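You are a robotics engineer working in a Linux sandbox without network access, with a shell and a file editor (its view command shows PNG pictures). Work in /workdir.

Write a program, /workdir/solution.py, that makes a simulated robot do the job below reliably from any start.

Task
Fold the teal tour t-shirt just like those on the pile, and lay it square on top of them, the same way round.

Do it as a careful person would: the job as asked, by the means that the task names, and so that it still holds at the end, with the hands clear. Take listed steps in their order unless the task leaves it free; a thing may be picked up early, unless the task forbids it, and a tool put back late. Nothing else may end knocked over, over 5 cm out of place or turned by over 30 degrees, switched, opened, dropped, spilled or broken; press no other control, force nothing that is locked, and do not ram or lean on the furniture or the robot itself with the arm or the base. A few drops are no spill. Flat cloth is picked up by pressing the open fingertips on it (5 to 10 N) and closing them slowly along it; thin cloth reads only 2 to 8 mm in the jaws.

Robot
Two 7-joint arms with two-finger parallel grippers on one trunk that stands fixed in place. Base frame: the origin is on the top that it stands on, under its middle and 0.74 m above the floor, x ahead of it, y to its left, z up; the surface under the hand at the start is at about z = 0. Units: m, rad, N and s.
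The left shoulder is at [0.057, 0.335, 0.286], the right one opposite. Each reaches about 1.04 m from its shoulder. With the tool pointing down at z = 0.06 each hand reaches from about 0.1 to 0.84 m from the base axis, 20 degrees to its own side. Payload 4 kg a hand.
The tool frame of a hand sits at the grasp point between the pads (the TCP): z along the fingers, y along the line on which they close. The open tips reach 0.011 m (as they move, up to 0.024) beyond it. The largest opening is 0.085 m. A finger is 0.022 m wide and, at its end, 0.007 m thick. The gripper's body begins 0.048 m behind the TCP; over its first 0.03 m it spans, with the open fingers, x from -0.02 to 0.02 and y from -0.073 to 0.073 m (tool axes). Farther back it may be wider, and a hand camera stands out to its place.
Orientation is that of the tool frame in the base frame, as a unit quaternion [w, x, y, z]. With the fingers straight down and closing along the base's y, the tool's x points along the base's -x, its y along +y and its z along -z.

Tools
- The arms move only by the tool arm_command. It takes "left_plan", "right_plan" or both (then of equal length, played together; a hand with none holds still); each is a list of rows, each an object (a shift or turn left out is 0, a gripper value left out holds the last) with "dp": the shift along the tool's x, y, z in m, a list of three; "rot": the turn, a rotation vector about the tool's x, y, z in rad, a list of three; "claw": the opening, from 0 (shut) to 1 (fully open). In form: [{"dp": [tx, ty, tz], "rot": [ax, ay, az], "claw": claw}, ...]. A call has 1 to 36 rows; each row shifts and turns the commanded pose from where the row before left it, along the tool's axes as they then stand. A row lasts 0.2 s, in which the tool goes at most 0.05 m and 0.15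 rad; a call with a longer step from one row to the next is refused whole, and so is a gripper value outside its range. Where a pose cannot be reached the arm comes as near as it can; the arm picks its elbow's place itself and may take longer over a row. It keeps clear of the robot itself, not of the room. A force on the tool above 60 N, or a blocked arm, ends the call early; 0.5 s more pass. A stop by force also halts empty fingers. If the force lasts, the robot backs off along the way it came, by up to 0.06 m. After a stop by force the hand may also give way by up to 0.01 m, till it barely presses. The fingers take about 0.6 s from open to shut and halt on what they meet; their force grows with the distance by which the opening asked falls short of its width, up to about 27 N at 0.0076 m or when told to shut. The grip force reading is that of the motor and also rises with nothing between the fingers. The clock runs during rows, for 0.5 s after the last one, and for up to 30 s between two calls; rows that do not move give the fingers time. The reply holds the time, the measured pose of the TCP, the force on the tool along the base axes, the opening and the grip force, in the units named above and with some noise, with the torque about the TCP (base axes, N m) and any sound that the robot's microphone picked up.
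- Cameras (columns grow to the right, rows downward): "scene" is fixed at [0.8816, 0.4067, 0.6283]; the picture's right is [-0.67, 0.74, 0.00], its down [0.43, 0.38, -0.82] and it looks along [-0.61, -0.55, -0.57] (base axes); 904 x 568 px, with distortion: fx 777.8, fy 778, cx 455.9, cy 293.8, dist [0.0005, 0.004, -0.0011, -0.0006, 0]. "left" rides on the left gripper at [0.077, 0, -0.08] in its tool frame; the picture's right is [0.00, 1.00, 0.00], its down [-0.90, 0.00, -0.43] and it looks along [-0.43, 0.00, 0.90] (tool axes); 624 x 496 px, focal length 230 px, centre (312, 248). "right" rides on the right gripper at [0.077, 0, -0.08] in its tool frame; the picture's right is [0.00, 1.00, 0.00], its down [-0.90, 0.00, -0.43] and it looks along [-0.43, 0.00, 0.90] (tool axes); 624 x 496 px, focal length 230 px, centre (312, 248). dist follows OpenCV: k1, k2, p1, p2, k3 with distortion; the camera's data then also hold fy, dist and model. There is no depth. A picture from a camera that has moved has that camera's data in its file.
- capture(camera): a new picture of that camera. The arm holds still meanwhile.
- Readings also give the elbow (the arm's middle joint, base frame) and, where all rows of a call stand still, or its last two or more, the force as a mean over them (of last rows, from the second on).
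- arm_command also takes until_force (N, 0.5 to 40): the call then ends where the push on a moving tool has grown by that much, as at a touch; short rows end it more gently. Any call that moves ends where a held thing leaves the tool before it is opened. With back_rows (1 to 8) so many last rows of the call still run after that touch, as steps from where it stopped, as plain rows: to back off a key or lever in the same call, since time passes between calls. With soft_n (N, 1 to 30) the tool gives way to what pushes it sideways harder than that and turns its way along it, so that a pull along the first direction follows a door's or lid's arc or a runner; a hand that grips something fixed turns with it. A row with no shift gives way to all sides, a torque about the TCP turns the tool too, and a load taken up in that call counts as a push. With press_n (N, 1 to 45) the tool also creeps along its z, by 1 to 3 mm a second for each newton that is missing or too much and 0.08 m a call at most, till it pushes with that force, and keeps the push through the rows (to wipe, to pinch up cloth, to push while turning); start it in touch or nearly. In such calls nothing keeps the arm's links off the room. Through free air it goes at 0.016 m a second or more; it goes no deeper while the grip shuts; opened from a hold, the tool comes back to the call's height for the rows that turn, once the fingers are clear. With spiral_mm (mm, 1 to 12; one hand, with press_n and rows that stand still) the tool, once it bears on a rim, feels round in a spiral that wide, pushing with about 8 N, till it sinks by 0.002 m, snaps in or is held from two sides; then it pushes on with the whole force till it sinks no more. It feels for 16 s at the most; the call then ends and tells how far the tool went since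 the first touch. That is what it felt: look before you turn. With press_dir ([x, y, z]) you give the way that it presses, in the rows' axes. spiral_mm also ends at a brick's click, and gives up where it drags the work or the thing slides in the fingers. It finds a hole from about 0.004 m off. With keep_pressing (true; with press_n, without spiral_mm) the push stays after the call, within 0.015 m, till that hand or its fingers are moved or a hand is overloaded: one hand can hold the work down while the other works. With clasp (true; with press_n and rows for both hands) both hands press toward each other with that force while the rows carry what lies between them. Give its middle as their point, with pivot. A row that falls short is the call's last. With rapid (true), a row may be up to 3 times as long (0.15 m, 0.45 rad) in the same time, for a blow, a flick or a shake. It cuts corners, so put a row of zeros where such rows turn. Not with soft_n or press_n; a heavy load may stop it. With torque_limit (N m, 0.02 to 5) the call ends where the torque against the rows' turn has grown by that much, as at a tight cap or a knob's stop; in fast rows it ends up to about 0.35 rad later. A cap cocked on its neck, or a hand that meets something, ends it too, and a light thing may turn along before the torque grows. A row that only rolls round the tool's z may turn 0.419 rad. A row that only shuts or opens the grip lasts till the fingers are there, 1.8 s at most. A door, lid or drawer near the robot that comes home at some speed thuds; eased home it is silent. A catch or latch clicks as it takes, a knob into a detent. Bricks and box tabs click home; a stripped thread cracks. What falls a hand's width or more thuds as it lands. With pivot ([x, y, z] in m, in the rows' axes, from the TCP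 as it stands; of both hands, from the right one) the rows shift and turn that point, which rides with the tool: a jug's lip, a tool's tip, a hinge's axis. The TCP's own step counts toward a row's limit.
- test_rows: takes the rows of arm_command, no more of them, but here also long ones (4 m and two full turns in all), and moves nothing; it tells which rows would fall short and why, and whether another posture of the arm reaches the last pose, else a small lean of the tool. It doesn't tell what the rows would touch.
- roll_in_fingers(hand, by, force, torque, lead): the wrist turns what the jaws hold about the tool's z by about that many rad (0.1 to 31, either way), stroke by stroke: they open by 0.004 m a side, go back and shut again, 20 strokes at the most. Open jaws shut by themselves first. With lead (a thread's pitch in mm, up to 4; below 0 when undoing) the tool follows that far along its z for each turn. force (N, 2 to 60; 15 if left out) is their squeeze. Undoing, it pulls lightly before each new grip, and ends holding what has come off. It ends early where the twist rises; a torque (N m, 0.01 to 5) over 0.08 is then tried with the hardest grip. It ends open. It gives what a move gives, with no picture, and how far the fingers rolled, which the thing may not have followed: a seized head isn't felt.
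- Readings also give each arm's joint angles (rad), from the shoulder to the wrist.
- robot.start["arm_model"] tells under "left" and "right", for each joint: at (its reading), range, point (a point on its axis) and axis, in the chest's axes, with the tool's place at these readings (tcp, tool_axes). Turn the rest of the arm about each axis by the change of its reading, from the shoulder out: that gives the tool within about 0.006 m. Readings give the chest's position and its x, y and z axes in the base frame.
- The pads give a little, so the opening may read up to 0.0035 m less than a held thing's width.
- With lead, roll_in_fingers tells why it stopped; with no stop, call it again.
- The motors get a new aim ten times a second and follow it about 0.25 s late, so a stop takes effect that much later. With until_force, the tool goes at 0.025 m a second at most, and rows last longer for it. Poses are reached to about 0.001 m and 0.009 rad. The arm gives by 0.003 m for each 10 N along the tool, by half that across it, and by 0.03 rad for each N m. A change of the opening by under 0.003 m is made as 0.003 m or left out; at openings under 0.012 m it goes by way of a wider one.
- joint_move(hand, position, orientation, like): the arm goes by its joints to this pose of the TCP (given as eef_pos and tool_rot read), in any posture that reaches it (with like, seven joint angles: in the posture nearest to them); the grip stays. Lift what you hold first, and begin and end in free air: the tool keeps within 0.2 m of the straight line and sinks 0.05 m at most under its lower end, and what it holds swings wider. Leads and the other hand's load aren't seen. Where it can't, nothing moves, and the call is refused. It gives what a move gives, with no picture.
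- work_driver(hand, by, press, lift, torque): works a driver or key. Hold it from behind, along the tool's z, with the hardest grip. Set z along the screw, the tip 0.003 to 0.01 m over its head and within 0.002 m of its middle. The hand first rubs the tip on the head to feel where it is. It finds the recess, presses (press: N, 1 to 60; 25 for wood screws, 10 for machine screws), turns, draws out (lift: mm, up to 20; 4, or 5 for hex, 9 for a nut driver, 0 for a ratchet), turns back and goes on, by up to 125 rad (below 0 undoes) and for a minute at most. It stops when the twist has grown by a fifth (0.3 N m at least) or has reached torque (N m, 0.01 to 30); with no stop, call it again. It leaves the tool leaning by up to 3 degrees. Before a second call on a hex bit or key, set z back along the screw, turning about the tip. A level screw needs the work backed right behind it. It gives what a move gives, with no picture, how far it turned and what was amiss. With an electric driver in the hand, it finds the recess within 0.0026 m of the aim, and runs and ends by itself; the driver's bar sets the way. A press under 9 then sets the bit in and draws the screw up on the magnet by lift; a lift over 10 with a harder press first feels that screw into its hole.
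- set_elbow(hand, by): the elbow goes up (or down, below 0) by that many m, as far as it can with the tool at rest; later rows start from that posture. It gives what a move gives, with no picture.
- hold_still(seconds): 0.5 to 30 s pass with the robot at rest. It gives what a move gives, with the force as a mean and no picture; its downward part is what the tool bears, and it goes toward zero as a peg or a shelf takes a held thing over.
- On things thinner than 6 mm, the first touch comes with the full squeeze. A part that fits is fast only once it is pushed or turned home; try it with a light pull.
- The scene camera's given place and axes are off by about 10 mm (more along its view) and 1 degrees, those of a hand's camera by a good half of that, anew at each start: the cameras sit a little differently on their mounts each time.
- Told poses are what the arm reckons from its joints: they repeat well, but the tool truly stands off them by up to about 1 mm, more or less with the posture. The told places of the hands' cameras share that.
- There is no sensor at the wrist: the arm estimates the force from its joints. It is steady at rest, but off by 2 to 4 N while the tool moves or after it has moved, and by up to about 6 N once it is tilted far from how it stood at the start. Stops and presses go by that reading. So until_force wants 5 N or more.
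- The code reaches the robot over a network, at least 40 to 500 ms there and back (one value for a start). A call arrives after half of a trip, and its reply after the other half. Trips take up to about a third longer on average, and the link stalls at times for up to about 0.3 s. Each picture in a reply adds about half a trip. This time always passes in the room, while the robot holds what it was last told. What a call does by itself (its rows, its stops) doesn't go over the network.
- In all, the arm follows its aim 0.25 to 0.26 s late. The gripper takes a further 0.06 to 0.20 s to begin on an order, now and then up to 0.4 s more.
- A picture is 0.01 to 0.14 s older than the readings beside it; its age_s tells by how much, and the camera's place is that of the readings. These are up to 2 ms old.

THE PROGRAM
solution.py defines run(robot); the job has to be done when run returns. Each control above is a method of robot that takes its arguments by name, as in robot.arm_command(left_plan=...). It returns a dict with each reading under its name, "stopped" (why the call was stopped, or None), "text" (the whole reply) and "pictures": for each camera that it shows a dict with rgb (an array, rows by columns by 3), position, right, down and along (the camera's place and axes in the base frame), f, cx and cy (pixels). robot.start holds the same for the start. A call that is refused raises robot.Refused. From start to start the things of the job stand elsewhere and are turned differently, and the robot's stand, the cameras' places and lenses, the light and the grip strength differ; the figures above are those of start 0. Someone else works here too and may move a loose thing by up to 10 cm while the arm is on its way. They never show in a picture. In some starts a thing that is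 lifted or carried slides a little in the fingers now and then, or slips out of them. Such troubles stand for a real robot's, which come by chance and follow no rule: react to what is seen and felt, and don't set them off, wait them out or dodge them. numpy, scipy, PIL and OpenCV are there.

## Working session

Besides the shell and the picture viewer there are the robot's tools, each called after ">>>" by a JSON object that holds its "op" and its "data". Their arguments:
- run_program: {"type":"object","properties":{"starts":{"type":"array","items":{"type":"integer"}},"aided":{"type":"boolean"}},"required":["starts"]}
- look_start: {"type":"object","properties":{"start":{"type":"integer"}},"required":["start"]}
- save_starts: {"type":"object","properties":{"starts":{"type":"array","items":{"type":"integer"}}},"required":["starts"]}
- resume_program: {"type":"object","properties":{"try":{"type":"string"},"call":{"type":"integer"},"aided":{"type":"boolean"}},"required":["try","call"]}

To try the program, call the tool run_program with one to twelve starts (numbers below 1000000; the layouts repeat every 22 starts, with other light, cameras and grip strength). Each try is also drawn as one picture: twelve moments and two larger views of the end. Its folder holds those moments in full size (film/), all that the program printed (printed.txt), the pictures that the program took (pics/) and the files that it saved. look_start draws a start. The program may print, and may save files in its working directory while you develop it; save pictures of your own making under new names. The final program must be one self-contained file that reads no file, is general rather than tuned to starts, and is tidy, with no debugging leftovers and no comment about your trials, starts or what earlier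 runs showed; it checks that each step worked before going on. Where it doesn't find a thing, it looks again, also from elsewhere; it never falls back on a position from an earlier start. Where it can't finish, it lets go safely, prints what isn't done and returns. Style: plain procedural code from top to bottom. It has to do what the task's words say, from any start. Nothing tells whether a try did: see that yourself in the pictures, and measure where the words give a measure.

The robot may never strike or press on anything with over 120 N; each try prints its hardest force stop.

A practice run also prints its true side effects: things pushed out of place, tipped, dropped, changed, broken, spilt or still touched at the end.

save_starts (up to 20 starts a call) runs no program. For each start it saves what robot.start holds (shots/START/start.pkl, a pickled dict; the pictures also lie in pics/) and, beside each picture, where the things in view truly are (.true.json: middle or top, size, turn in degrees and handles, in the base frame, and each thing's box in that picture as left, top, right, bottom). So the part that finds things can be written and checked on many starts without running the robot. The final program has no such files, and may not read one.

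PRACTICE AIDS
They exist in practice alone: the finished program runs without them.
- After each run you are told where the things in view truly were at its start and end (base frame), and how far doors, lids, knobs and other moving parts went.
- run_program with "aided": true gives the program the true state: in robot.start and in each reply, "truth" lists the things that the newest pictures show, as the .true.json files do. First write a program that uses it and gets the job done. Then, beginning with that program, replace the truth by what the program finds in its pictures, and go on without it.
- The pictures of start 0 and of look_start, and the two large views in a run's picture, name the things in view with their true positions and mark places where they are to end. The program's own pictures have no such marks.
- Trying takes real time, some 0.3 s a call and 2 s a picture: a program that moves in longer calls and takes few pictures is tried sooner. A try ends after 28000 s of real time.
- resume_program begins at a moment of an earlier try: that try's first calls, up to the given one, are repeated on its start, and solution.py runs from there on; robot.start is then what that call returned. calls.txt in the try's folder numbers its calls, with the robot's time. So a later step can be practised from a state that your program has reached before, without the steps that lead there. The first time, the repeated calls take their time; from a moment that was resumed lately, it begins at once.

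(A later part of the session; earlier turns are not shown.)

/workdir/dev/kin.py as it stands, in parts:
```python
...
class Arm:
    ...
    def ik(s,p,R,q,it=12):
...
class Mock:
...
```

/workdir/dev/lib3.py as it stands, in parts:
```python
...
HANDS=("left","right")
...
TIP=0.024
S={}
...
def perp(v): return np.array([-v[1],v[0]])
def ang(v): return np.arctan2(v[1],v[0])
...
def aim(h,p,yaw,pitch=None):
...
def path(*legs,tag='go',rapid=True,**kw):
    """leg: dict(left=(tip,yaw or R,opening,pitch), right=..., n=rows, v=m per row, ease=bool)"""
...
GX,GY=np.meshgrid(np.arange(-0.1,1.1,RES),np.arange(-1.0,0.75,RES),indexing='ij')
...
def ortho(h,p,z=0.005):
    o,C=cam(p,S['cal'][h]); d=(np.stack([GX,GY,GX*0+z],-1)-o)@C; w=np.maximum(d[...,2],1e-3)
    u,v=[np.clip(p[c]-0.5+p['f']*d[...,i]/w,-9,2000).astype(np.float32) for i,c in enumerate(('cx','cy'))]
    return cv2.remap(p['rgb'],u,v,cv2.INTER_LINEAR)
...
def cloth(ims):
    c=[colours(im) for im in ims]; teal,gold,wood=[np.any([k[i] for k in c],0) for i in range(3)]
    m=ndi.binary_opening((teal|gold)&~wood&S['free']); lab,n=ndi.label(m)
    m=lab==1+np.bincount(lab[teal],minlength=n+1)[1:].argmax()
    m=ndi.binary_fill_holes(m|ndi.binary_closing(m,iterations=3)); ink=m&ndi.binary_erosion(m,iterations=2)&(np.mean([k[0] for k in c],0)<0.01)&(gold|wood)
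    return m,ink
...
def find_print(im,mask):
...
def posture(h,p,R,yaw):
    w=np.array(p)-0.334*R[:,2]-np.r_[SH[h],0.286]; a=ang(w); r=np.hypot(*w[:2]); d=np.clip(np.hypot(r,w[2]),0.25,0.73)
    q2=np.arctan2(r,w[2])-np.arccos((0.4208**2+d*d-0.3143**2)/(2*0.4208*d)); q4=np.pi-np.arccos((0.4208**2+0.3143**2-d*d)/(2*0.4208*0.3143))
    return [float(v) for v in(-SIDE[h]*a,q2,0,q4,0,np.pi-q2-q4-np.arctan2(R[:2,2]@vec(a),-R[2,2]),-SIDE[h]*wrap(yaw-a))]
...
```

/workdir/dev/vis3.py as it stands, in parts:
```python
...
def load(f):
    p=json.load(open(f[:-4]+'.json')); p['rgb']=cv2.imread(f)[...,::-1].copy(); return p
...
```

View /workdir/pics/s.png

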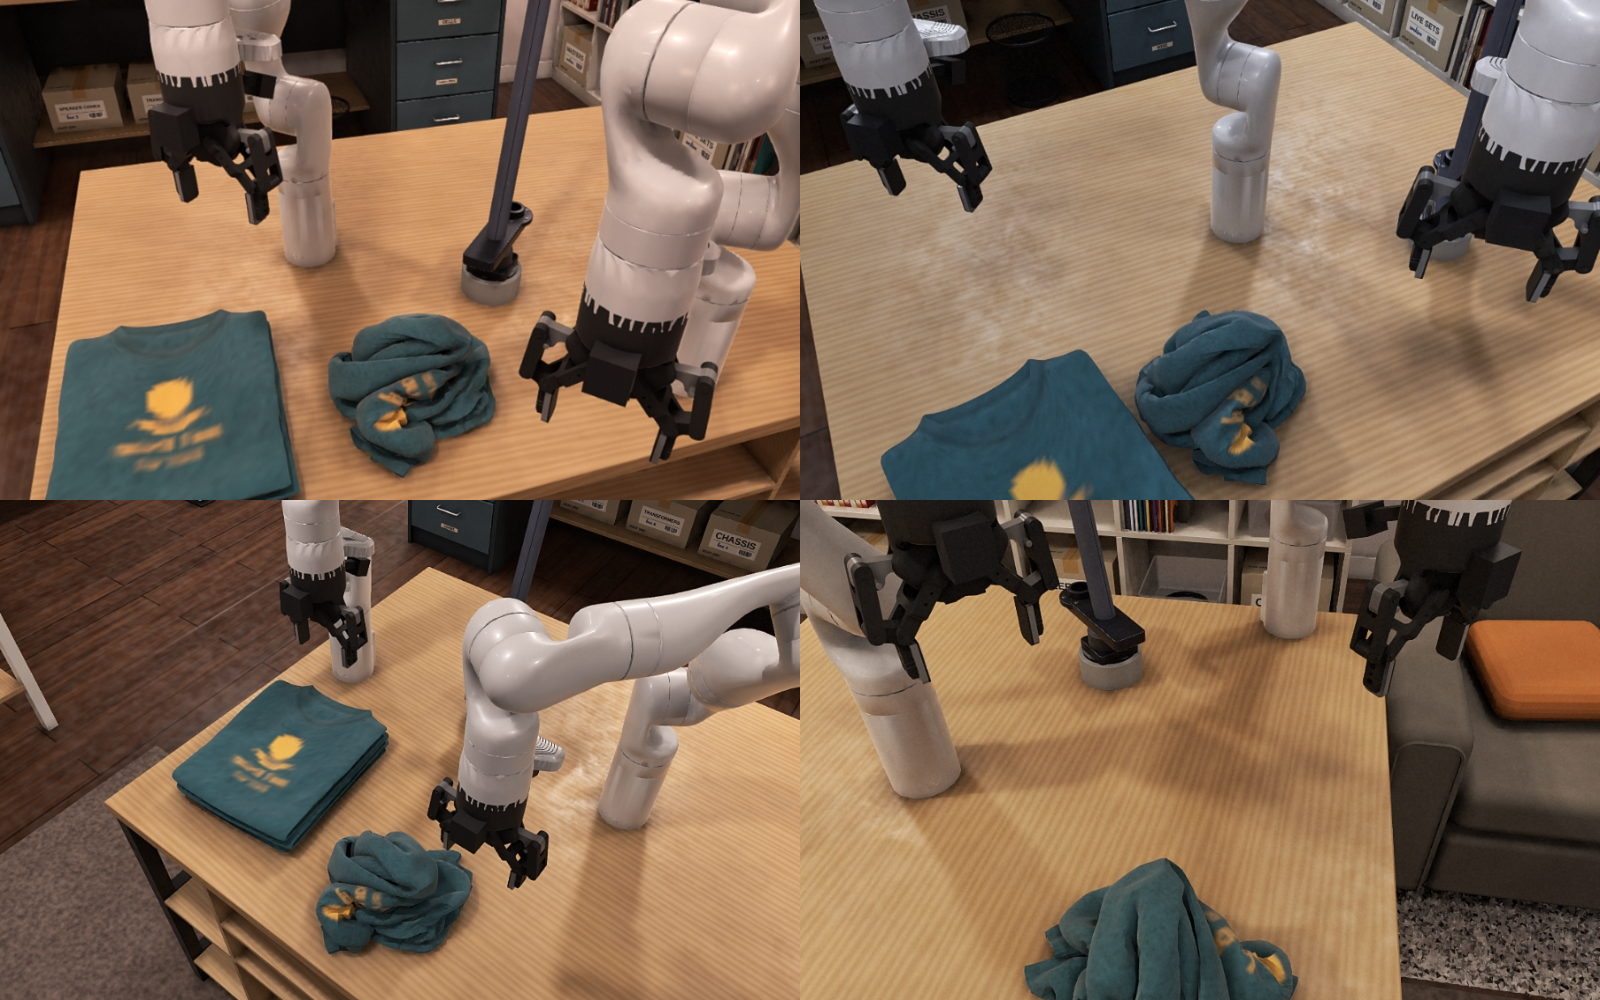

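View /workdir/pics/t0.png

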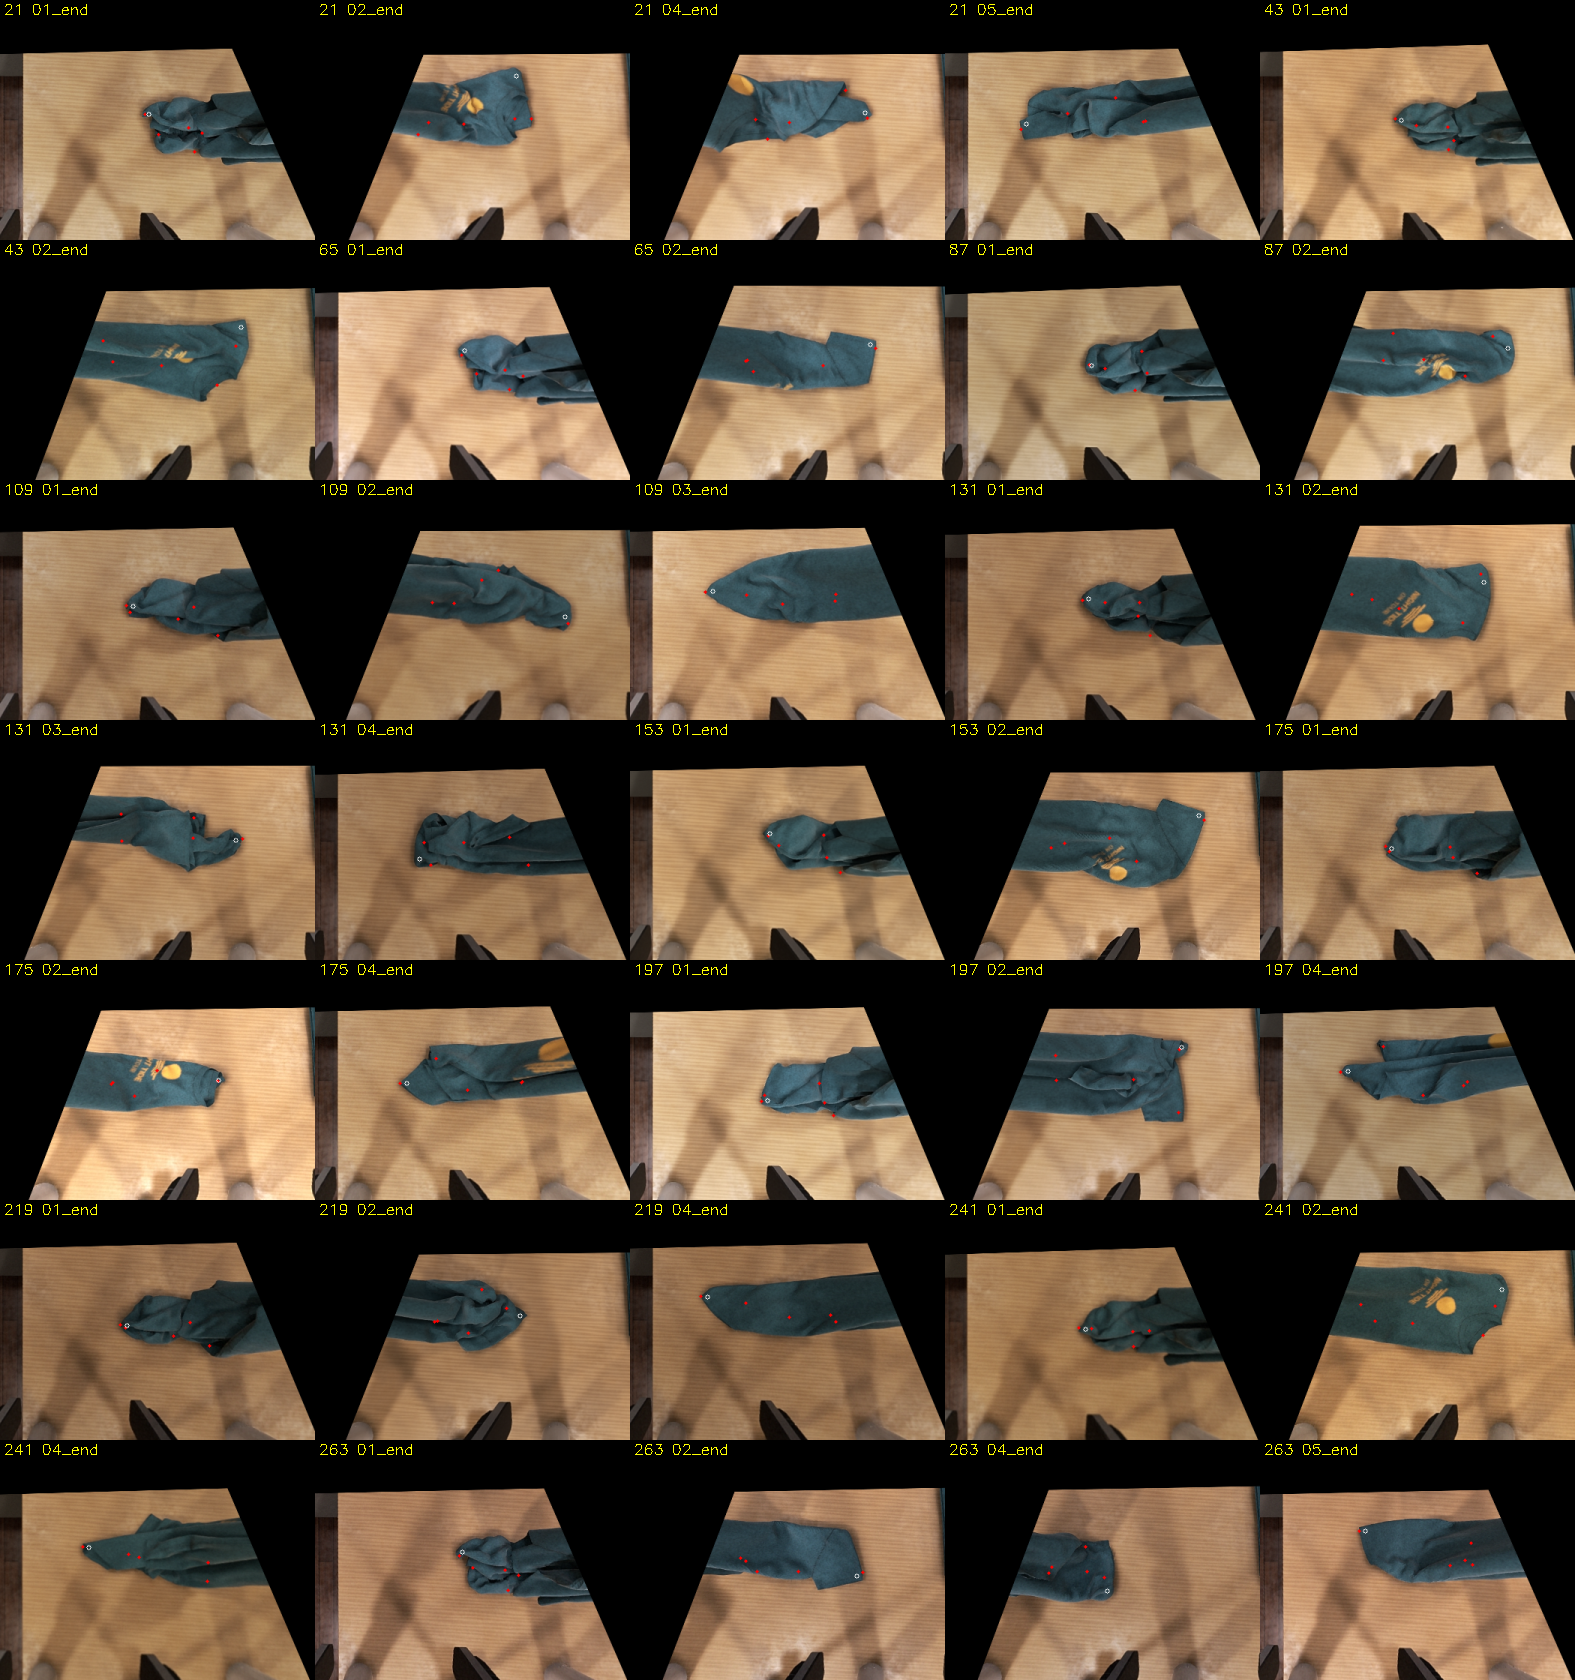

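```bash
cd /workdir; cat > dev/m1.py <<'E'
import sys,glob,pickle; sys.path.insert(0,'dev')
from lib3 import *
import kin
m=kin.Mock(0); a=m.arm['left']
print('z: r range ok')
for z in (0.01,0.1,0.2,0.3,0.4,0.5,0.55,0.6,0.65,0.7,0.75,0.8,0.85):
    ok=[]
    for r in np.arange(0.12,1.1,0.02):
        p=np.array([0.06+r,0.33,z]); R=aim('left',p,0); q,e,f=a.ik(p-TIP*R[:,2],R,np.clip(posture('left',p,R,0),a.lim[:,0],a.lim[:,1]),40)
        if e<0.002 and f<0.02: ok.append((round(r,2),round(np.arctan2(R[0,2],-R[2,2]),2)))
    print(z,ok[0],ok[-1],len(ok),[o[1] for o in ok[::5]])
S['free']=(GY>-0.545)&(GX<0.79)&(GY<0.4)&(GX>0.08)
for f in sorted(glob.glob('runs/014_*/look*_half.pkl')):
    D=pickle.load(open(f,'rb')); S['cal']=D['cal']; ims=[ortho(h,D['pics'][h],0.012) for h in HANDS]; mask,ink=cloth(ims); F=find_print(ims[1],mask)
    if F is None: continue
    P=G[mask]-F[0]; U,V=P@perp(F[1]),P@F[1]
    print(f[9:],np.round(F[0],3),round(np.degrees(ang(F[1]))),'L',[round(V[abs(U-u)<0.01].max(),3) for u in(0.18,0.14,0.07,0,-0.07,-0.14,-0.18)],'top',[round(V[abs(U-u)<0.01].min(),3) for u in(0.14,0,-0.14)],[np.round([(np.array(c[:2])-F[0])@perp(F[1]),(np.array(c[:2])-F[0])@F[1]],3).tolist() for c in D['T']['own_corners'][:2]+[D['T']['neck']]])
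E
python3 dev/m1.py 2>&1 | sed 's/np.float64//g'; grep -h -B2 "left the tool" runs/01[34]_*/log.txt | grep -v -E "^ +(Q|T|L)|DROPPED|^--" | cut -c1-260; cut -c1-110 runs/014_start43/log.txt | grep -v -E "^ +(Q|T|L)" | head -90
```

```text
z: r range ok
0.01 ((0.12), (-0.47)) ((1.02), (1.27)) 46 [(-0.47), (-0.14), (-0.0), (-0.0), (-0.0), (-0.0), (0.06), (0.36), (0.7), (1.27)]
0.1 ((0.12), (-0.37)) ((1.04), (1.35)) 47 [(-0.37), (-0.02), (-0.0), (-0.0), (-0.0), (-0.0), (0.1), (0.39), (0.72), (1.3)]
0.2 ((0.12), (-0.06)) ((1.06), (1.45)) 48 [(-0.06), (-0.0), (-0.0), (-0.0), (-0.0), (-0.0), (0.18), (0.46), (0.77), (1.24)]
0.3 ((0.12), (-0.06)) ((1.06), (1.54)) 48 [(-0.06), (-0.0), (-0.0), (-0.0), (-0.0), (0.02), (0.3), (0.57), (0.87), (1.31)]
0.4 ((0.12), (-0.06)) ((1.06), (1.64)) 48 [(-0.06), (-0.0), (-0.0), (-0.0), (-0.0), (0.21), (0.47), (0.72), (1.0), (1.46)]
0.5 ((0.16), (0.06)) ((1.04), (1.7)) 45 [(0.06), (0.1), (0.09), (0.15), (0.3), (0.53), (0.75), (0.99), (1.31)]
0.55 ((0.2), (0.32)) ((1.02), (1.7)) 42 [(0.32), (0.25), (0.25), (0.32), (0.52), (0.72), (0.94), (1.2), (1.69)]
0.6 ((0.16), (0.53)) ((1.0), (1.7)) 43 [(0.53), (0.41), (0.38), (0.41), (0.58), (0.76), (0.95), (1.19), (1.54)]
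0.65 ((0.12), (0.74)) ((0.98), (1.7)) 44 [(0.74), (0.59), (0.53), (0.52), (0.66), (0.81), (0.99), (1.2), (1.5)]
0.7 ((0.12), (0.86)) ((0.96), (1.7)) 41 [(0.86), (0.69), (0.65), (0.73), (0.86), (1.0), (1.18), (1.42), (1.7)]
0.75 ((0.12), (0.98)) ((0.92), (1.7)) 36 [(0.98), (0.79), (0.85), (0.95), (1.07), (1.23), (1.44), (1.7)]
0.8 ((0.28), (0.96)) ((0.88), (1.7)) 31 [(0.96), (0.99), (1.06), (1.16), (1.29), (1.48), (1.7)]
0.85 ((0.12), (1.23)) ((0.84), (1.7)) 30 [(1.23), (1.14), (1.19), (1.28), (1.4), (1.58)]
start109/look05_half.pkl [ 0.311 -0.106] 39 L [(0.302), (0.301), (0.301), (0.299), (0.296), (0.293), (0.291)] top [(0.007), (0.009), (0.003)] [[-0.188, 0.065], [0.174, 0.096], [-0.002, 0.043]]
start131/look06_half.pkl [0.288 0.117] -37 L [(0.319), (0.319), (0.325), (0.326), (0.326), (0.323), (0.318)] top [(0.038), (0.032), (0.051)] [[-0.206, 0.065], [0.224, 0.076], [0.005, 0.08]]
start153/look04_half.pkl [ 0.321 -0.107] 35 L [(0.294), (0.298), (0.301), (0.303), (0.299), (0.295), (0.291)] top [(0.004), (-0.009), (-0.015)] [[-0.171, 0.056], [0.181, 0.056], [0.001, 0.04]]
start197/look06_half.pkl [ 0.601 -0.085] 142 L [(0.304), (0.294), (0.296), (0.3), (0.3), (0.316), (0.32)] top [(-0.021), (-0.007), (0.037)] [[-0.2, 0.112], [0.142, 0.028], [0.018, 0.046]]
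start219/look06_half.pkl [ 0.634 -0.114] 145 L [(0.314), (0.315), (0.319), (0.321), (0.321), (0.32), (0.319)] top [(0.039), (0.041), (0.041)] [[-0.263, 0.072], [0.186, 0.078], [0.007, 0.052]]
start241/look06_half.pkl [ 0.613 -0.102] 144 L [(0.304), (0.309), (0.311), (0.311), (0.312), (0.311), (0.308)] top [(0.035), (0.026), (0.024)] [[-0.248, 0.093], [0.155, 0.056], [0.009, 0.031]]
start43/look04_half.pkl [ 0.314 -0.103] 36 L [(0.296), (0.299), (0.302), (0.303), (0.299), (0.286), (0.26)] top [(0.001), (-0.011), (-0.013)] [[-0.207, 0.006], [0.204, 0.068], [0.002, 0.021]]
start65/look04_half.pkl [ 0.328 -0.105] 33 L [(0.299), (0.304), (0.312), (0.318), (0.319), (0.311), (0.304)] top [(0.042), (0.019), (0.034)] [[-0.145, 0.091], [0.132, 0.121], [0.013, 0.05]]
raise/18 wall 474 t 87.7 stopped in row 4 (left hand): the held thing left the tool; the comman | l [0.449, -0.027, 0.252] F[0, -2, 1] g0.0000 | r [0.3, -0.62, 0.453] F[1, 0, -1] g0.0600
     WIDTH 0.625
  HELD [3, 1] [np.float64(0.073), np.float64(0.111)]
carry/14 wall 1005 t 162.8 stopped in row 7 (left hand): the held thing left the tool; the comman | l [0.559, -0.036, 0.477] F[0, 1, 1] g0.0000 | r [0.141, -0.507, 0.484] F[0, 0, -2] g0.0072
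stretch/5 wall 965 t 169.2 stopped in row 4 (right hand): the held thing left the tool; the comma | l [0.692, 0.371, 0.501] F[0, -4, 1] g0.0044 | r [0.541, -0.469, 0.498] F[1, 2, 2] g0.0000
stretch/6 wall 754 t 121.3 stopped in row 6 (right hand): the held thing left the tool; the comma | l [0.417, 0.289, 0.5] F[0, -2, -2] g0.0043 | r [0.533, -0.506, 0.499] F[0, 0, 1] g0.0059
left_finger_gap: 0.0081
left_g
hoist/9 wall 932 t 157.2 stopped in row 4 (left hand): the held thing left the tool; the comman | l [0.7, 0.411, 0.169] F[0, -1, 0] g0.0000 | r [0.462, -0.067, 0.172] F[0, 0, 0] g0.0089
raise/18 wall 711 t 85.2 stopped in row 6 (left hand): the held thing left the tool; the comman | l [0.43, 0.029, 0.397] F[1, 0, -1] g0.0000 | r [0.301, -0.601, 0.451] F[0, 0, -2] g0.0608
stretch/6 wall 1092 t 117.9 stopped in row 6 (right hand): the held thing left the tool; the comma | l [0.415, 0.305, 0.501] F[1, 1, -1] g0.0030 | r [0.542, -0.496, 0.499] F[-1, 2, 2] g0.0000
raise/18 wall 1322 t 154.5 stopped in row 11 (right hand): the held thing left the tool; the comm | l [0.299, 0.599, 0.449] F[1, -1, 0] g0.0600 | r [0.418, 0.095, 0.677] F[1, -1, 0] g0.0000
stretch/5 wall 2035 t 237.8 stopped in row 5 (left hand): the held thing left the tool; the comman | l [0.427, 0.422, 0.501] F[1, 0, 0] g0.0000 | r [0.458, -0.397, 0.5] F[0, 1, 0] g0.0034
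stretch/3 wall 1241 t 151.7 stopped in row 3 (left hand): the held thing left the tool; the comman | l [0.832, 0.298, 0.596] F[-2, -2, 1] g0.0000 | r [0.414, -0.183, 0.598] F[0, 0, 0] g0.0026
start wall 0 t 0.0  | l [0.538, -0.078, 0.279] F[0, 0, 0] g0.0852 | r [0.39, -0.586, 0.286] F[0, 0, 0] g0.0852
variant 1
jump wall 4 t 4.7  | l [0.45, 0.17, 0.38] F[1, -3, 1] g0.0852 | r [0.39, -0.586, 0.286] F[0, 0, 0] g0.0852
jump wall 16 t 16.5  | l [0.45, 0.17, 0.38] F[1, -3, 1] g0.0852 | r [0.45, -0.27, 0.38] F[1, -1, 0] g0.0852
jump wall 28 t 25.3  | l [0.5, 0.12, 0.3] F[-1, 0, 2] g0.0852 | r [0.45, -0.27, 0.38] F[1, -1, 0] g0.0852
jump wall 38 t 33.5  | l [0.5, 0.12, 0.3] F[-1, 0, 2] g0.0852 | r [0.5, -0.22, 0.3] F[1, 0, 2] g0.0852
jump wall 45 t 37.7  | l [0.3, 0.19, 0.6] F[-1, -2, 0] g0.0852 | r [0.5, -0.22, 0.3] F[0, -1, 2] g0.0852
jump wall 49 t 41.5  | l [0.3, 0.19, 0.6] F[-1, -2, 0] g0.0852 | r [0.3, -0.29, 0.6] F[2, 0, 0] g0.0852
jump wall 56 t 44.2  | l [0.42, 0.15, 0.519] F[0, -1, 2] g0.0852 | r [0.3, -0.29, 0.6] F[2, 0, 0] g0.0852
jump wall 59 t 46.1  | l [0.42, 0.15, 0.52] F[0, -1, 2] g0.0852 | r [0.421, -0.25, 0.519] F[0, -2, 2] g0.0852
cal {'left': array([-0.00535261, -0.00095296, -0.00079656, -0.00023766, -0.00381988,
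       -0.01380673]), 'right': array([ 0.00056928,  0.00373552, -0.00081868,  0.00740408,  0.00994118,
        0.0013515 ])}
up/1 wall 67 t 49.9  | l [0.42, 0.151, 0.52] F[-1, -1, 2] g0.0852 | r [0.42, -0.25, 0.52] F[0, 1, 2] g0.0852
jump wall 69 t 51.5  | l [0.36, 0.15, 0.5] F[0, -1, 1] g0.0852 | r [0.42, -0.25, 0.52] F[0, 1, 2] g0.0852
jump wall 70 t 53.0  | l [0.361, 0.15, 0.5] F[0, -1, 1] g0.0852 | r [0.36, -0.25, 0.5] F[1, 0, 0] g0.0852
jump wall 78 t 58.0  | l [0.361, 0.15, 0.5] F[0, -1, 1] g0.0852 | r [0.746, -0.399, 0.147] F[2, 2, 2] g0.0852
over/3 wall 89 t 59.4  | l [0.361, 0.15, 0.5] F[0, -1, 1] g0.0852 | r [0.748, -0.398, 0.011] F[2, 0, 2] g0.045
pinch/10 wall 149 t 62.1  | l [0.36, 0.15, 0.5] F[0, -1, 1] g0.0852 | r [0.749, -0.4, 0.006] F[1, 0, 7] g0.006
park/7 wall 235 t 66.0  | l [0.299, 0.599, 0.451] F[2, 0, 1] g0.0604 | r [0.749, -0.4, 0.006] F[1, 0, 7] g0.00
raise/18 wall 332 t 70.4  | l [0.299, 0.599, 0.451] F[2, 0, 1] g0.0604 | r [0.453, 0.181, 0.696] F[0, -4, 1] g
dip/11 wall 398 t 74.2  | l [0.299, 0.599, 0.451] F[2, -1, 2] g0.0604 | r [0.451, -0.179, 0.32] F[1, 2, -1] g0
up/1 wall 435 t 76.7  | l [0.298, 0.6, 0.45] F[2, -2, 2] g0.0852 | r [0.451, -0.179, 0.32] F[0, 2, -1] g0.0060
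jump wall 503 t 81.4  | l [0.35, 0.24, 0.36] F[3, -2, 0] g0.0852 | r [0.451, -0.179, 0.32] F[1, 2, -1] g0.0060
jump wall 565 t 85.6  | l [0.449, 0.002, 0.148] F[4, 0, 2] g0.0852 | r [0.451, -0.179, 0.32] F[0, 2, -1] g0.00
over/3 wall 584 t 87.0  | l [0.448, 0.003, 0.009] F[2, 0, 2] g0.0452 | r [0.451, -0.179, 0.32] F[0, 2, -1] g0.
pinch/10 wall 633 t 89.8  | l [0.449, 0.003, 0.003] F[1, -1, 5] g0.0053 | r [0.451, -0.179, 0.32] F[0, 2, -1] 
park/7 wall 695 t 92.8  | l [0.45, 0.003, 0.003] F[0, -2, 6] g0.0053 | r [0.302, -0.6, 0.45] F[-1, 1, 0] g0.06
raise/18 wall 775 t 98.0  | l [0.452, -0.399, 0.799] F[-3, 1, 0] g0.0027 | r [0.302, -0.601, 0.45] F[-1, 0, 1]
dip/14 wall 821 t 101.7  | l [0.452, 0.078, 0.467] F[0, 0, 0] g0.0027 | r [0.302, -0.6, 0.45] F[-1, 0, 1] g0.0
up/1 wall 842 t 103.9  | l [0.452, 0.078, 0.467] F[0, -2, 0] g0.0027 | r [0.3, -0.601, 0.45] F[-1, 0, 2] g0.08
jump wall 873 t 107.2  | l [0.452, 0.078, 0.467] F[0, -2, 0] g0.0027 | r [0.35, -0.36, 0.36] F[3, 1, 1] g0.085
jump wall 909 t 111.2  | l [0.452, 0.078, 0.467] F[0, -2, 0] g0.0027 | r [0.558, -0.331, 0.148] F[0, 1, 0] g0.
over/3 wall 922 t 112.5  | l [0.452, 0.078, 0.467] F[0, -2, 0] g0.0027 | r [0.558, -0.331, 0.01] F[2, 0, 1] g0
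pinch/10 wall 954 t 115.3  | l [0.452, 0.078, 0.467] F[0, -2, 0] g0.0027 | r [0.56, -0.331, 0.003] F[2, 2, 6] 
level/4 wall 987 t 117.8  | l [0.453, 0.077, 0.2] F[1, -2, 0] g0.0027 | r [0.561, -0.331, 0.197] F[0, 2, 1] g0
hoist/9 wall 1025 t 120.5  | l [0.428, 0.172, 0.5] F[0, -2, 0] g0.0027 | r [0.585, -0.428, 0.501] F[2, 0, -1] 
stretch/5 wall 1073 t 125.0 stopped in row 5 (right hand): the force on the tool changed by as muc | l [0.408,
     WIDTH 0.782
  HELD (1, 3) 0.026 0.045
carry/14 wall 1114 t 128.8  | l [0.2, 0.327, 0.47] F[3, -5, 1] g0.0027 | r [0.2, -0.447, 0.47] F[0, 4, 0] g0.0
lay/17 wall 1161 t 133.0  | l [0.659, 0.324, 0.011] F[1, -4, 1] g0.0027 | r [0.66, -0.451, 0.011] F[0, 3, 0] g
open/5 wall 1179 t 134.8  | l [0.678, 0.326, 0.06] F[1, -1, 0] g0.0399 | r [0.68, -0.452, 0.062] F[0, 1, 1] g0
up/1 wall 1181 t 136.4  | l [0.678, 0.325, 0.17] F[1, -1, 0] g0.0852 | r [0.68, -0.452, 0.171] F[1, 0, 1] g0.0
jump wall 1187 t 143.1  | l [0.359, 0.15, 0.5] F[1, -2, 0] g0.0852 | r [0.68, -0.452, 0.171] F[1, 0, 1] g0.085
jump wall 1192 t 146.4  | l [0.359, 0.15, 0.5] F[1, -3, 0] g0.0852 | r [0.36, -0.251, 0.5] F[2, 2, 0] g0.0852
  FRAME diag rms 0.0024 [0.444, -0.343, 0.849, 0.465, 0.511, 0.903] print ([0.452, -0.335], np.float64(0.907))
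REFUSED left [ 0.359627   -0.17326524  0.14832911] -1.187327424263031 it found no way there; nothing moved
jump wall 1197 t 150.9  | l [0.359, 0.15, 0.5] F[1, -3, 0] g0.0852 | r [0.624, -0.401, 0.149] F[1, 1, 0] g0.08
jump wall 1200 t 153.9  | l [0.36, -0.173, 0.148] F[1, 1, 2] g0.0852 | r [0.624, -0.401, 0.148] F[1, 1, 0] g0.
over/3 wall 1210 t 155.7  | l [0.359, -0.175, 0.01] F[1, -1, 1] g0.0405 | r [0.624, -0.399, 0.011] F[0, 0, 2] 
pinch/10 wall 1255 t 159.0  | l [0.36, -0.174, 0.002] F[1, -1, 3] g0.0032 | r [0.626, -0.399, 0.005] F[1, 0, 6
hoist/12 wall 1302 t 162.6  | l [0.5, -0.027, 0.678] F[-3, -2, 0] g0.0032 | r [0.747, -0.241, 0.676] F[1, -1, 
stretch/3 wall 1327 t 165.1 stopped in row 3 (left hand): the force on the tool changed by as much | l [0.477,
     WIDTH 0.383
carry/14 wall 1366 t 168.7  | l [0.235, 0.072, 0.618] F[3, -3, 0] g0.0032 | r [0.451, -0.237, 0.618] F[0, 0, 2
lay/22 wall 1451 t 175.2  | l [0.266, 0.097, 0.014] F[3, -2, 3] g0.0032 | r [0.484, -0.21, 0.013] F[1, 4, 4] g
open/5 wall 1476 t 177.8  | l [0.249, 0.086, 0.063] F[2, 1, 1] g0.0399 | r [0.468, -0.221, 0.062] F[0, 1, 2] g
up/1 wall 1478 t 180.2  | l [0.249, 0.086, 0.169] F[0, -1, 1] g0.0852 | r [0.468, -0.221, 0.17] F[2, 0, 1] g0.
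jump wall 1482 t 183.9  | l [0.36, 0.15, 0.501] F[0, -2, 1] g0.0852 | r [0.468, -0.221, 0.17] F[2, 0, 1] g0.08
jump wall 1485 t 187.9  | l [0.36, 0.15, 0.5] F[0, -1, 1] g0.0852 | r [0.36, -0.25, 0.5] F[2, 0, -1] g0.0852
  FRAME half rms 0.0047 [0.323, -0.16, 0.561, 0.148, 0.437, 0.849] print ([0.315, -0.101], np.float64(0.63)) u
jump wall 1491 t 192.3  | l [0.46, 0.178, 0.15] F[2, -1, 3] g0.0852 | r [0.36, -0.25, 0.5] F[2, 0, -1] g0.0852
jump wall 1495 t 195.8  | l [0.461, 0.178, 0.151] F[2, -1, 3] g0.0852 | r [0.273, 0.042, 0.15] F[2, -1, 0] g0.
over/3 wall 1502 t 197.3  | l [0.459, 0.177, 0.012] F[1, 0, 2] g0.0396 | r [0.273, 0.041, 0.013] F[0, 2, 2] g0
pinch/10 wall 1545 t 200.0  | l [0.462, 0.178, 0.004] F[0, -3, 7] g0.0024 | r [0.274, 0.043, 0.006] F[1, -1, 9
hoist/9 wall 1593 t 203.4  | l [0.611, -0.024, 0.527] F[0, -1, 2] g0.0024 | r [0.424, -0.161, 0.525] F[0, 1, -
carry/14 wall 1633 t 207.0  | l [0.464, 0.139, 0.522] F[1, -1, 2] g0.0024 | r [0.331, -0.051, 0.524] F[0, 0, -
lay/19 wall 1709 t 213.4  | l [0.426, 0.167, 0.017] F[1, -2, 2] g0.0024 | r [0.29, -0.024, 0.017] F[1, 0, 2] g
open/5 wall 1728 t 215.2  | l [0.408, 0.178, 0.066] F[1, -2, 1] g0.0405 | r [0.273, -0.012, 0.066] F[0, 1, 2] 
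up/1 wall 1729 t 216.8  | l [0.409, 0.178, 0.17] F[-1, -1, -1] g0.0852 | r [0.274, -0.013, 0.17] F[0, 2, 1] g0
jump wall 1732 t 220.3  | l [0.36, 0.15, 0.5] F[1, -1, 0] g0.0852 | r [0.274, -0.013, 0.17] F[1, 2, 1] g0.0852
jump wall 1736 t 223.8  | l [0.36, 0.15, 0.5] F[1, -1, 0] g0.0852 | r [0.36, -0.251, 0.5] F[4, 1, 0] g0.0852
  FRAME jap rms 0.0066 [0.377, -0.196, 1.012, 0.511, 1.511, 0.994] print ([0.371, -0.123], np.float64(0.941)) 
jump wall 1741 t 228.4  | l [0.312, -0.018, 0.153] F[0, 0, 3] g0.0852 | r [0.36, -0.25, 0.5] F[3, 1, 0] g0.085
jump wall 1744 t 231.8  | l [0.312, -0.018, 0.153] F[0, 0, 3] g0.0852 | r [0.49, -0.147, 0.153] F[1, -1, 0] g0
over/3 wall 1757 t 233.7  | l [0.312, -0.018, 0.015] F[2, -1, 2] g0.0405 | r [0.488, -0.148, 0.016] F[1, 2, 2]
pinch/10 wall 1801 t 236.5  | l [0.313, -0.019, 0.009] F[1, 0, 8] g0.0041 | r [0.491, -0.148, 0.008] F[2, 0, 7
hoist/6 wall 1840 t 239.1  | l [0.419, 0.128, 0.357] F[0, 0, 0] g0.0041 | r [0.596, -0.001, 0.358] F[1, 0, 0] 
carry/14 wall 1872 t 242.7  | l [0.625, 0.175, 0.335] F[-1, -2, 1] g0.0036 | r [0.699, -0.03, 0.334] F[0, -2, 
lay/13 wall 1925 t 247.5  | l [0.32, 0.065, 0.019] F[2, -1, 2] g0.0036 | r [0.395, -0.137, 0.019] F[1, 1, 1] g
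open/5 wall 1941 t 249.4  | l [0.301, 0.058, 0.07] F[0, -2, 2] g0.0408 | r [0.376, -0.144, 0.069] F[1, 0, 0] g
up/1 wall 1942 t 251.1  | l [0.302, 0.058, 0.17] F[1, -3, 1] g0.0852 | r [0.376, -0.145, 0.17] F[2, 1, 0] g0.0
jump wall 1944 t 254.7  | l [0.36, 0.15, 0.5] F[1, -1, 0] g0.0852 | r [0.376, -0.145, 0.17] F[2, 1, 0] g0.0852
jump wall 1948 t 259.8  | l [0.36, 0.15, 0.5] F[1, -1, 0] g0.0852 | r [0.36, -0.25, 0.5] F[1, 0, -1] g0.0852
  FRAME bycollar rms 0.0049 [0.334, -0.044, 0.44, 0.546, 0.495, 0.988] print ([0.305, -0.07], np.float64(0.446
```

```bash
cd /workdir; for d in runs/01[34]_*; do echo $d $(grep -h -E "WIDTH|HELD|DROPPED" $d/log.txt | sed -e 's/np.float64//g' -e 's/DROPPED.*/DROP/' | tr -s ' ' | tr '\n' ' ' | cut -c1-260); done; grep -h "^lay" runs/014_*/log.txt | cut -c1-140 | head -50
```

```text
runs/013_start109 WIDTH 0.746 HELD [1, 3] [(0.006), (0.047)]
runs/013_start131 WIDTH 0.767 HELD [1, 3] [(0.013), (0.081)]
runs/013_start153 WIDTH 0.754 HELD [1, 3] [(0.027), (0.213)] WIDTH 0.805 HELD [1, 3] [(0.015), (0.026)] WIDTH 0.828 HELD [1, 3] [(0.019), (0.021)]
runs/013_start175 WIDTH 0.758 HELD [1, 3] [(0.005), (0.069)] WIDTH 0.756 HELD [1, 3] [(0.017), (0.024)] WIDTH 0.773 HELD [1, 3] [(0.02), (0.025)]
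runs/013_start197 WIDTH 0.802 HELD [1, 3] [(0.018), (0.015)]
runs/013_start21 WIDTH 0.819 HELD [3, 3] [(0.841), (0.081)] WIDTH 0.625 HELD [3, 1] [(0.073), (0.111)] WIDTH 0.594 HELD [0, 2] [(0.121), (0.114)]
runs/013_start219 WIDTH 0.701 HELD [1, 3] [(0.021), (0.029)] WIDTH 0.758 HELD [1, 3] [(0.012), (0.024)] WIDTH 0.763 HELD [1, 3] [(0.019), (0.02)]
runs/013_start241 WIDTH 0.766 HELD [1, 3] [(0.026), (0.126)]
runs/013_start263 WIDTH 0.774 HELD [1, 3] [(0.022), (0.29)] WIDTH 0.823 HELD [1, 3] [(0.022), (0.02)] WIDTH 0.848 HELD [1, 3] [(0.02), (0.029)]
runs/013_start43 WIDTH 0.774 HELD [1, 3] [(0.02), (0.161)] WIDTH 0.854 HELD [1, 3] [(0.018), (0.668)] WIDTH 0.732 HELD [1, 3] [(0.02), (0.016)]
runs/013_start65 WIDTH 0.803 HELD [1, 3] [(0.01), (0.628)] WIDTH 0.732 HELD [1, 3] [(0.211), (0.029)] WIDTH 0.691 HELD [1, 3] [(0.023), (0.024)]
runs/013_start87 WIDTH 0.732 HELD [1, 3] [(0.027), (0.243)] WIDTH 0.656 HELD [1, 3] [(0.021), (0.031)] WIDTH 0.654 HELD [1, 3] [(0.038), (0.024)]
runs/014_start109 DROP WIDTH 0.816 HELD (1, 3) 0.021 0.015 WIDTH 0.369 WIDTH 0.430
runs/014_start131 DROP WIDTH 0.731 HELD (2, 0) 0.021 0.027 WIDTH 0.527
runs/014_start153 WIDTH 0.809 HELD (1, 3) 0.021 0.011 WIDTH 0.386
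runs/014_start175 WIDTH 0.714 HELD (1, 3) 0.024 0.287 WIDTH 0.816 HELD (0, 2) 0.024 0.022 WIDTH 0.563
runs/014_start197 WIDTH 0.753 HELD (1, 3) 0.015 0.257 WIDTH 0.818 HELD (0, 2) 0.028 0.023 WIDTH 0.321
runs/014_start21 WIDTH 0.783 HELD (1, 3) 0.047 0.225 DROP DROP
runs/014_start219 WIDTH 0.723 HELD (1, 3) 0.018 0.286 WIDTH 0.820 HELD (0, 2) 0.027 0.017 WIDTH 0.505
runs/014_start241 WIDTH 0.797 HELD (1, 3) 0.015 0.162 WIDTH 0.819 HELD (0, 2) 0.025 0.025 WIDTH 0.428 WIDTH 0.472
runs/014_start263 WIDTH 0.809 HELD (1, 3) 0.009 0.012 DROP WIDTH 0.767 HELD (1, 3) 0.019 0.108 WIDTH 0.818 HELD (0, 2) 0.03 0.022 WIDTH 0.567 WIDTH 0.425
runs/014_start43 WIDTH 0.782 HELD (1, 3) 0.026 0.045 WIDTH 0.383
runs/014_start65 WIDTH 0.813 HELD (1, 3) 0.01 0.009 WIDTH 0.309
runs/014_start87 WIDTH 0.768 HELD (1, 3) 0.024 0.098 WIDTH 0.606
lay/17 wall 1580 t 174.1  | l [0.657, 0.346, 0.008] F[0, -5, 1] g0.0028 | r [0.66, -0.465, 0.013] F[-2, 3, 0] g0.0037
lay/22 wall 1799 t 213.2  | l [0.272, 0.088, 0.013] F[3, 0, 1] g0.0031 | r [0.478, -0.206, 0.012] F[0, 2, 1] g0.0031
lay/22 wall 2034 t 249.7  | l [0.255, 0.114, 0.012] F[1, 0, -1] g0.0028 | r [0.497, -0.233, 0.012] F[0, 1, 0] g0.0037
lay/17 wall 1934 t 206.8  | l [0.66, 0.301, 0.011] F[1, -2, 1] g0.0042 | r [0.661, -0.422, 0.013] F[-1, 3, 2] g0.0027
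lay/21 wall 2150 t 246.0  | l [0.527, 0.273, 0.012] F[0, -2, 2] g0.0061 | r [0.228, -0.156, 0.013] F[1, 1, 1] g0.0027
lay/19 wall 2406 t 288.4  | l [0.283, 0.032, 0.016] F[2, 0, 1] g0.0023 | r [0.433, -0.177, 0.018] F[0, 0, 4] g0.0065
lay/13 wall 2648 t 334.8  | l [0.526, 0.141, 0.019] F[0, 0, 1] g0.0023 | r [0.6, -0.067, 0.018] F[0, 0, 1] g0.0000
lay/17 wall 1142 t 124.3  | l [0.66, 0.339, 0.013] F[-1, -2, 0] g0.0031 | r [0.658, -0.463, 0.01] F[-2, 2, 0] g0.0036
lay/22 wall 1412 t 163.4  | l [0.267, 0.097, 0.012] F[2, -1, 2] g0.0021 | r [0.487, -0.211, 0.013] F[-1, 0, 1] g0.0036
lay/17 wall 1671 t 197.0  | l [0.422, 0.162, 0.016] F[0, 0, 2] g0.0047 | r [0.295, -0.02, 0.017] F[1, -2, 3] g0.0068
lay/13 wall 1942 t 235.8  | l [0.582, 0.163, 0.02] F[0, 0, 1] g0.0039 | r [0.659, -0.047, 0.021] F[-1, 0, -1] g0.0000
lay/13 wall 2214 t 281.3  | l [0.32, 0.065, 0.021] F[0, 0, 1] g0.0052 | r [0.394, -0.139, 0.02] F[1, -1, 0] g0.0036
lay/17 wall 1104 t 118.3  | l [0.661, 0.295, 0.013] F[0, -2, 1] g0.0033 | r [0.66, -0.414, 0.013] F[0, 3, 3] g0.0044
lay/17 wall 1668 t 184.0  | l [0.269, 0.348, 0.013] F[1, -1, 2] g0.0033 | r [0.27, -0.464, 0.012] F[2, 3, 2] g0.0033
lay/27 wall 1852 t 223.2  | l [0.751, 0.278, 0.012] F[0, 1, 1] g0.0037 | r [0.748, -0.279, 0.011] F[0, 0, 2] g0.0033
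lay/19 wall 2024 t 263.8  | l [0.249, 0.244, 0.014] F[0, 1, 2] g0.0030 | r [0.431, -0.32, 0.014] F[0, 1, 2] g0.0030
lay/23 wall 2264 t 307.0  | l [0.598, 0.058, 0.018] F[-1, 1, 1] g0.0000 | r [0.528, -0.137, 0.022] F[-2, 2, 11] g0.0022
lay/7 wall 2592 t 350.0  | l [0.583, 0.161, 0.02] F[-1, 0, 0] g0.0000 | r [0.657, -0.046, 0.019] F[-1, 0, 2] g0.0044
lay/17 wall 1116 t 130.5  | l [0.659, 0.312, 0.011] F[-1, -1, 2] g0.0023 | r [0.661, -0.436, 0.012] F[-2, 2, 0] g0.0065
lay/17 wall 1693 t 199.0  | l [0.271, 0.346, 0.011] F[1, -2, 2] g0.0057 | r [0.269, -0.466, 0.013] F[1, 3, 1] g0.0034
lay/23 wall 1934 t 247.7  | l [0.631, 0.072, 0.012] F[-4, -1, 4] g0.0023 | r [0.45, -0.186, 0.011] F[1, 3, -1] g0.0049
lay/17 wall 2106 t 285.6  | l [0.292, 0.021, 0.016] F[1, 1, 2] g0.0023 | r [0.423, -0.162, 0.015] F[2, 0, -1] g0.0046
lay/7 wall 2381 t 332.9  | l [0.601, 0.065, 0.02] F[-1, 0, 1] g0.0000 | r [0.525, -0.142, 0.021] F[-1, 0, 0] g0.0046
lay/17 wall 1140 t 125.8  | l [0.658, 0.325, 0.011] F[-1, -5, 1] g0.0027 | r [0.658, -0.446, 0.01] F[1, 3, 1] g0.0019
lay/17 wall 1107 t 121.5  | l [0.66, 0.297, 0.013] F[-2, -3, -1] g0.0043 | r [0.66, -0.416, 0.011] F[-2, 4, 3] g0.0040
lay/17 wall 1664 t 189.8  | l [0.27, 0.345, 0.014] F[1, -4, -2] g0.0040 | r [0.27, -0.466, 0.011] F[0, 3, 2] g0.0032
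lay/21 wall 1888 t 235.3  | l [0.686, 0.144, 0.012] F[-3, -3, 0] g0.0032 | r [0.396, -0.263, 0.012] F[0, 2, 0] g0.0040
lay/19 wall 2080 t 272.7  | l [0.286, 0.03, 0.016] F[2, -3, 0] g0.0032 | r [0.427, -0.172, 0.016] F[1, 0, 1] g0.0061
lay/13 wall 2487 t 322.9  | l [0.601, 0.066, 0.019] F[-1, -1, 1] g0.0072 | r [0.526, -0.141, 0.02] F[-1, -1, 2] g0.0036
lay/17 wall 1095 t 121.0  | l [0.66, 0.337, 0.012] F[0, -2, 1] g0.0033 | r [0.659, -0.452, 0.01] F[-2, 1, 1] g0.0045
lay/17 wall 1634 t 184.7  | l [0.271, 0.346, 0.012] F[1, -1, 1] g0.0039 | r [0.271, -0.466, 0.012] F[-2, 1, 0] g0.0036
lay/22 wall 1862 t 226.7  | l [0.663, 0.117, 0.014] F[-2, 0, 4] g0.0033 | r [0.419, -0.23, 0.012] F[-2, 2, -1] g0.0033
lay/22 wall 2083 t 265.4  | l [0.676, 0.131, 0.013] F[0, 2, 1] g0.0033 | r [0.406, -0.247, 0.012] F[-3, 0, 0] g0.0033
lay/17 wall 2222 t 296.9  | l [0.423, 0.166, 0.016] F[0, 1, 1] g0.0024 | r [0.291, -0.023, 0.015] F[-1, -3, 0] g0.0021
lay/14 wall 2420 t 336.2  | l [0.582, 0.16, 0.019] F[0, 0, 0] g0.0057 | r [0.657, -0.048, 0.019] F[-1, -2, -3] g0.0000
lay/17 wall 1087 t 120.2  | l [0.659, 0.341, 0.013] F[-2, -4, 2] g0.0051 | r [0.661, -0.459, 0.012] F[-2, 4, 1] g0.0035
lay/17 wall 2061 t 238.7  | l [0.659, 0.32, 0.01] F[-2, -4, 1] g0.0029 | r [0.659, -0.438, 0.011] F[-3, 2, 2] g0.0067
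lay/17 wall 2445 t 301.3  | l [0.272, 0.346, 0.009] F[0, -4, 2] g0.0038 | r [0.271, -0.466, 0.011] F[1, 2, 1] g0.0032
lay/28 wall 2596 t 342.7  | l [0.748, 0.279, 0.01] F[0, -2, 1] g0.0032 | r [0.749, -0.281, 0.012] F[-1, 0, 1] g0.0032
lay/22 wall 2824 t 395.7  | l [0.662, 0.114, 0.012] F[-2, -2, 0] g0.0000 | r [0.421, -0.225, 0.019] F[-8, 3, 18] g0.0035
lay/17 wall 1161 t 133.0  | l [0.659, 0.324, 0.011] F[1, -4, 1] g0.0027 | r [0.66, -0.451, 0.011] F[0, 3, 0] g0.0060
lay/22 wall 1451 t 175.2  | l [0.266, 0.097, 0.014] F[3, -2, 3] g0.0032 | r [0.484, -0.21, 0.013] F[1, 4, 4] g0.0044
lay/19 wall 1709 t 213.4  | l [0.426, 0.167, 0.017] F[1, -2, 2] g0.0024 | r [0.29, -0.024, 0.017] F[1, 0, 2] g0.0053
lay/13 wall 1925 t 247.5  | l [0.32, 0.065, 0.019] F[2, -1, 2] g0.0036 | r [0.395, -0.137, 0.019] F[1, 1, 1] g0.0024
lay/17 wall 1246 t 131.7  | l [0.659, 0.341, 0.013] F[-2, -6, 4] g0.0041 | r [0.659, -0.464, 0.012] F[-1, 5, 1] g0.0035
lay/23 wall 1504 t 173.8  | l [0.291, 0.064, 0.013] F[4, -1, 2] g0.0024 | r [0.461, -0.18, 0.014] F[0, 1, 5] g0.0032
lay/17 wall 1774 t 210.7  | l [0.425, 0.166, 0.017] F[2, -2, 3] g0.0067 | r [0.291, -0.024, 0.017] F[1, -2, 3] g0.0043
lay/12 wall 2128 t 259.0  | l [0.581, 0.16, 0.02] F[0, 0, 0] g0.0019 | r [0.657, -0.046, 0.021] F[0, 0, 0] g0.0000
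lay/17 wall 1195 t 121.6  | l [0.659, 0.318, 0.012] F[0, -4, 1] g0.0036 | r [0.66, -0.442, 0.012] F[-2, 3, 1] g0.0032
lay/20 wall 1449 t 160.0  | l [0.21, 0.295, 0.013] F[0, -5, 2] g0.0043 | r [0.211, -0.304, 0.013] F[0, 3, 0] g0.0029
```

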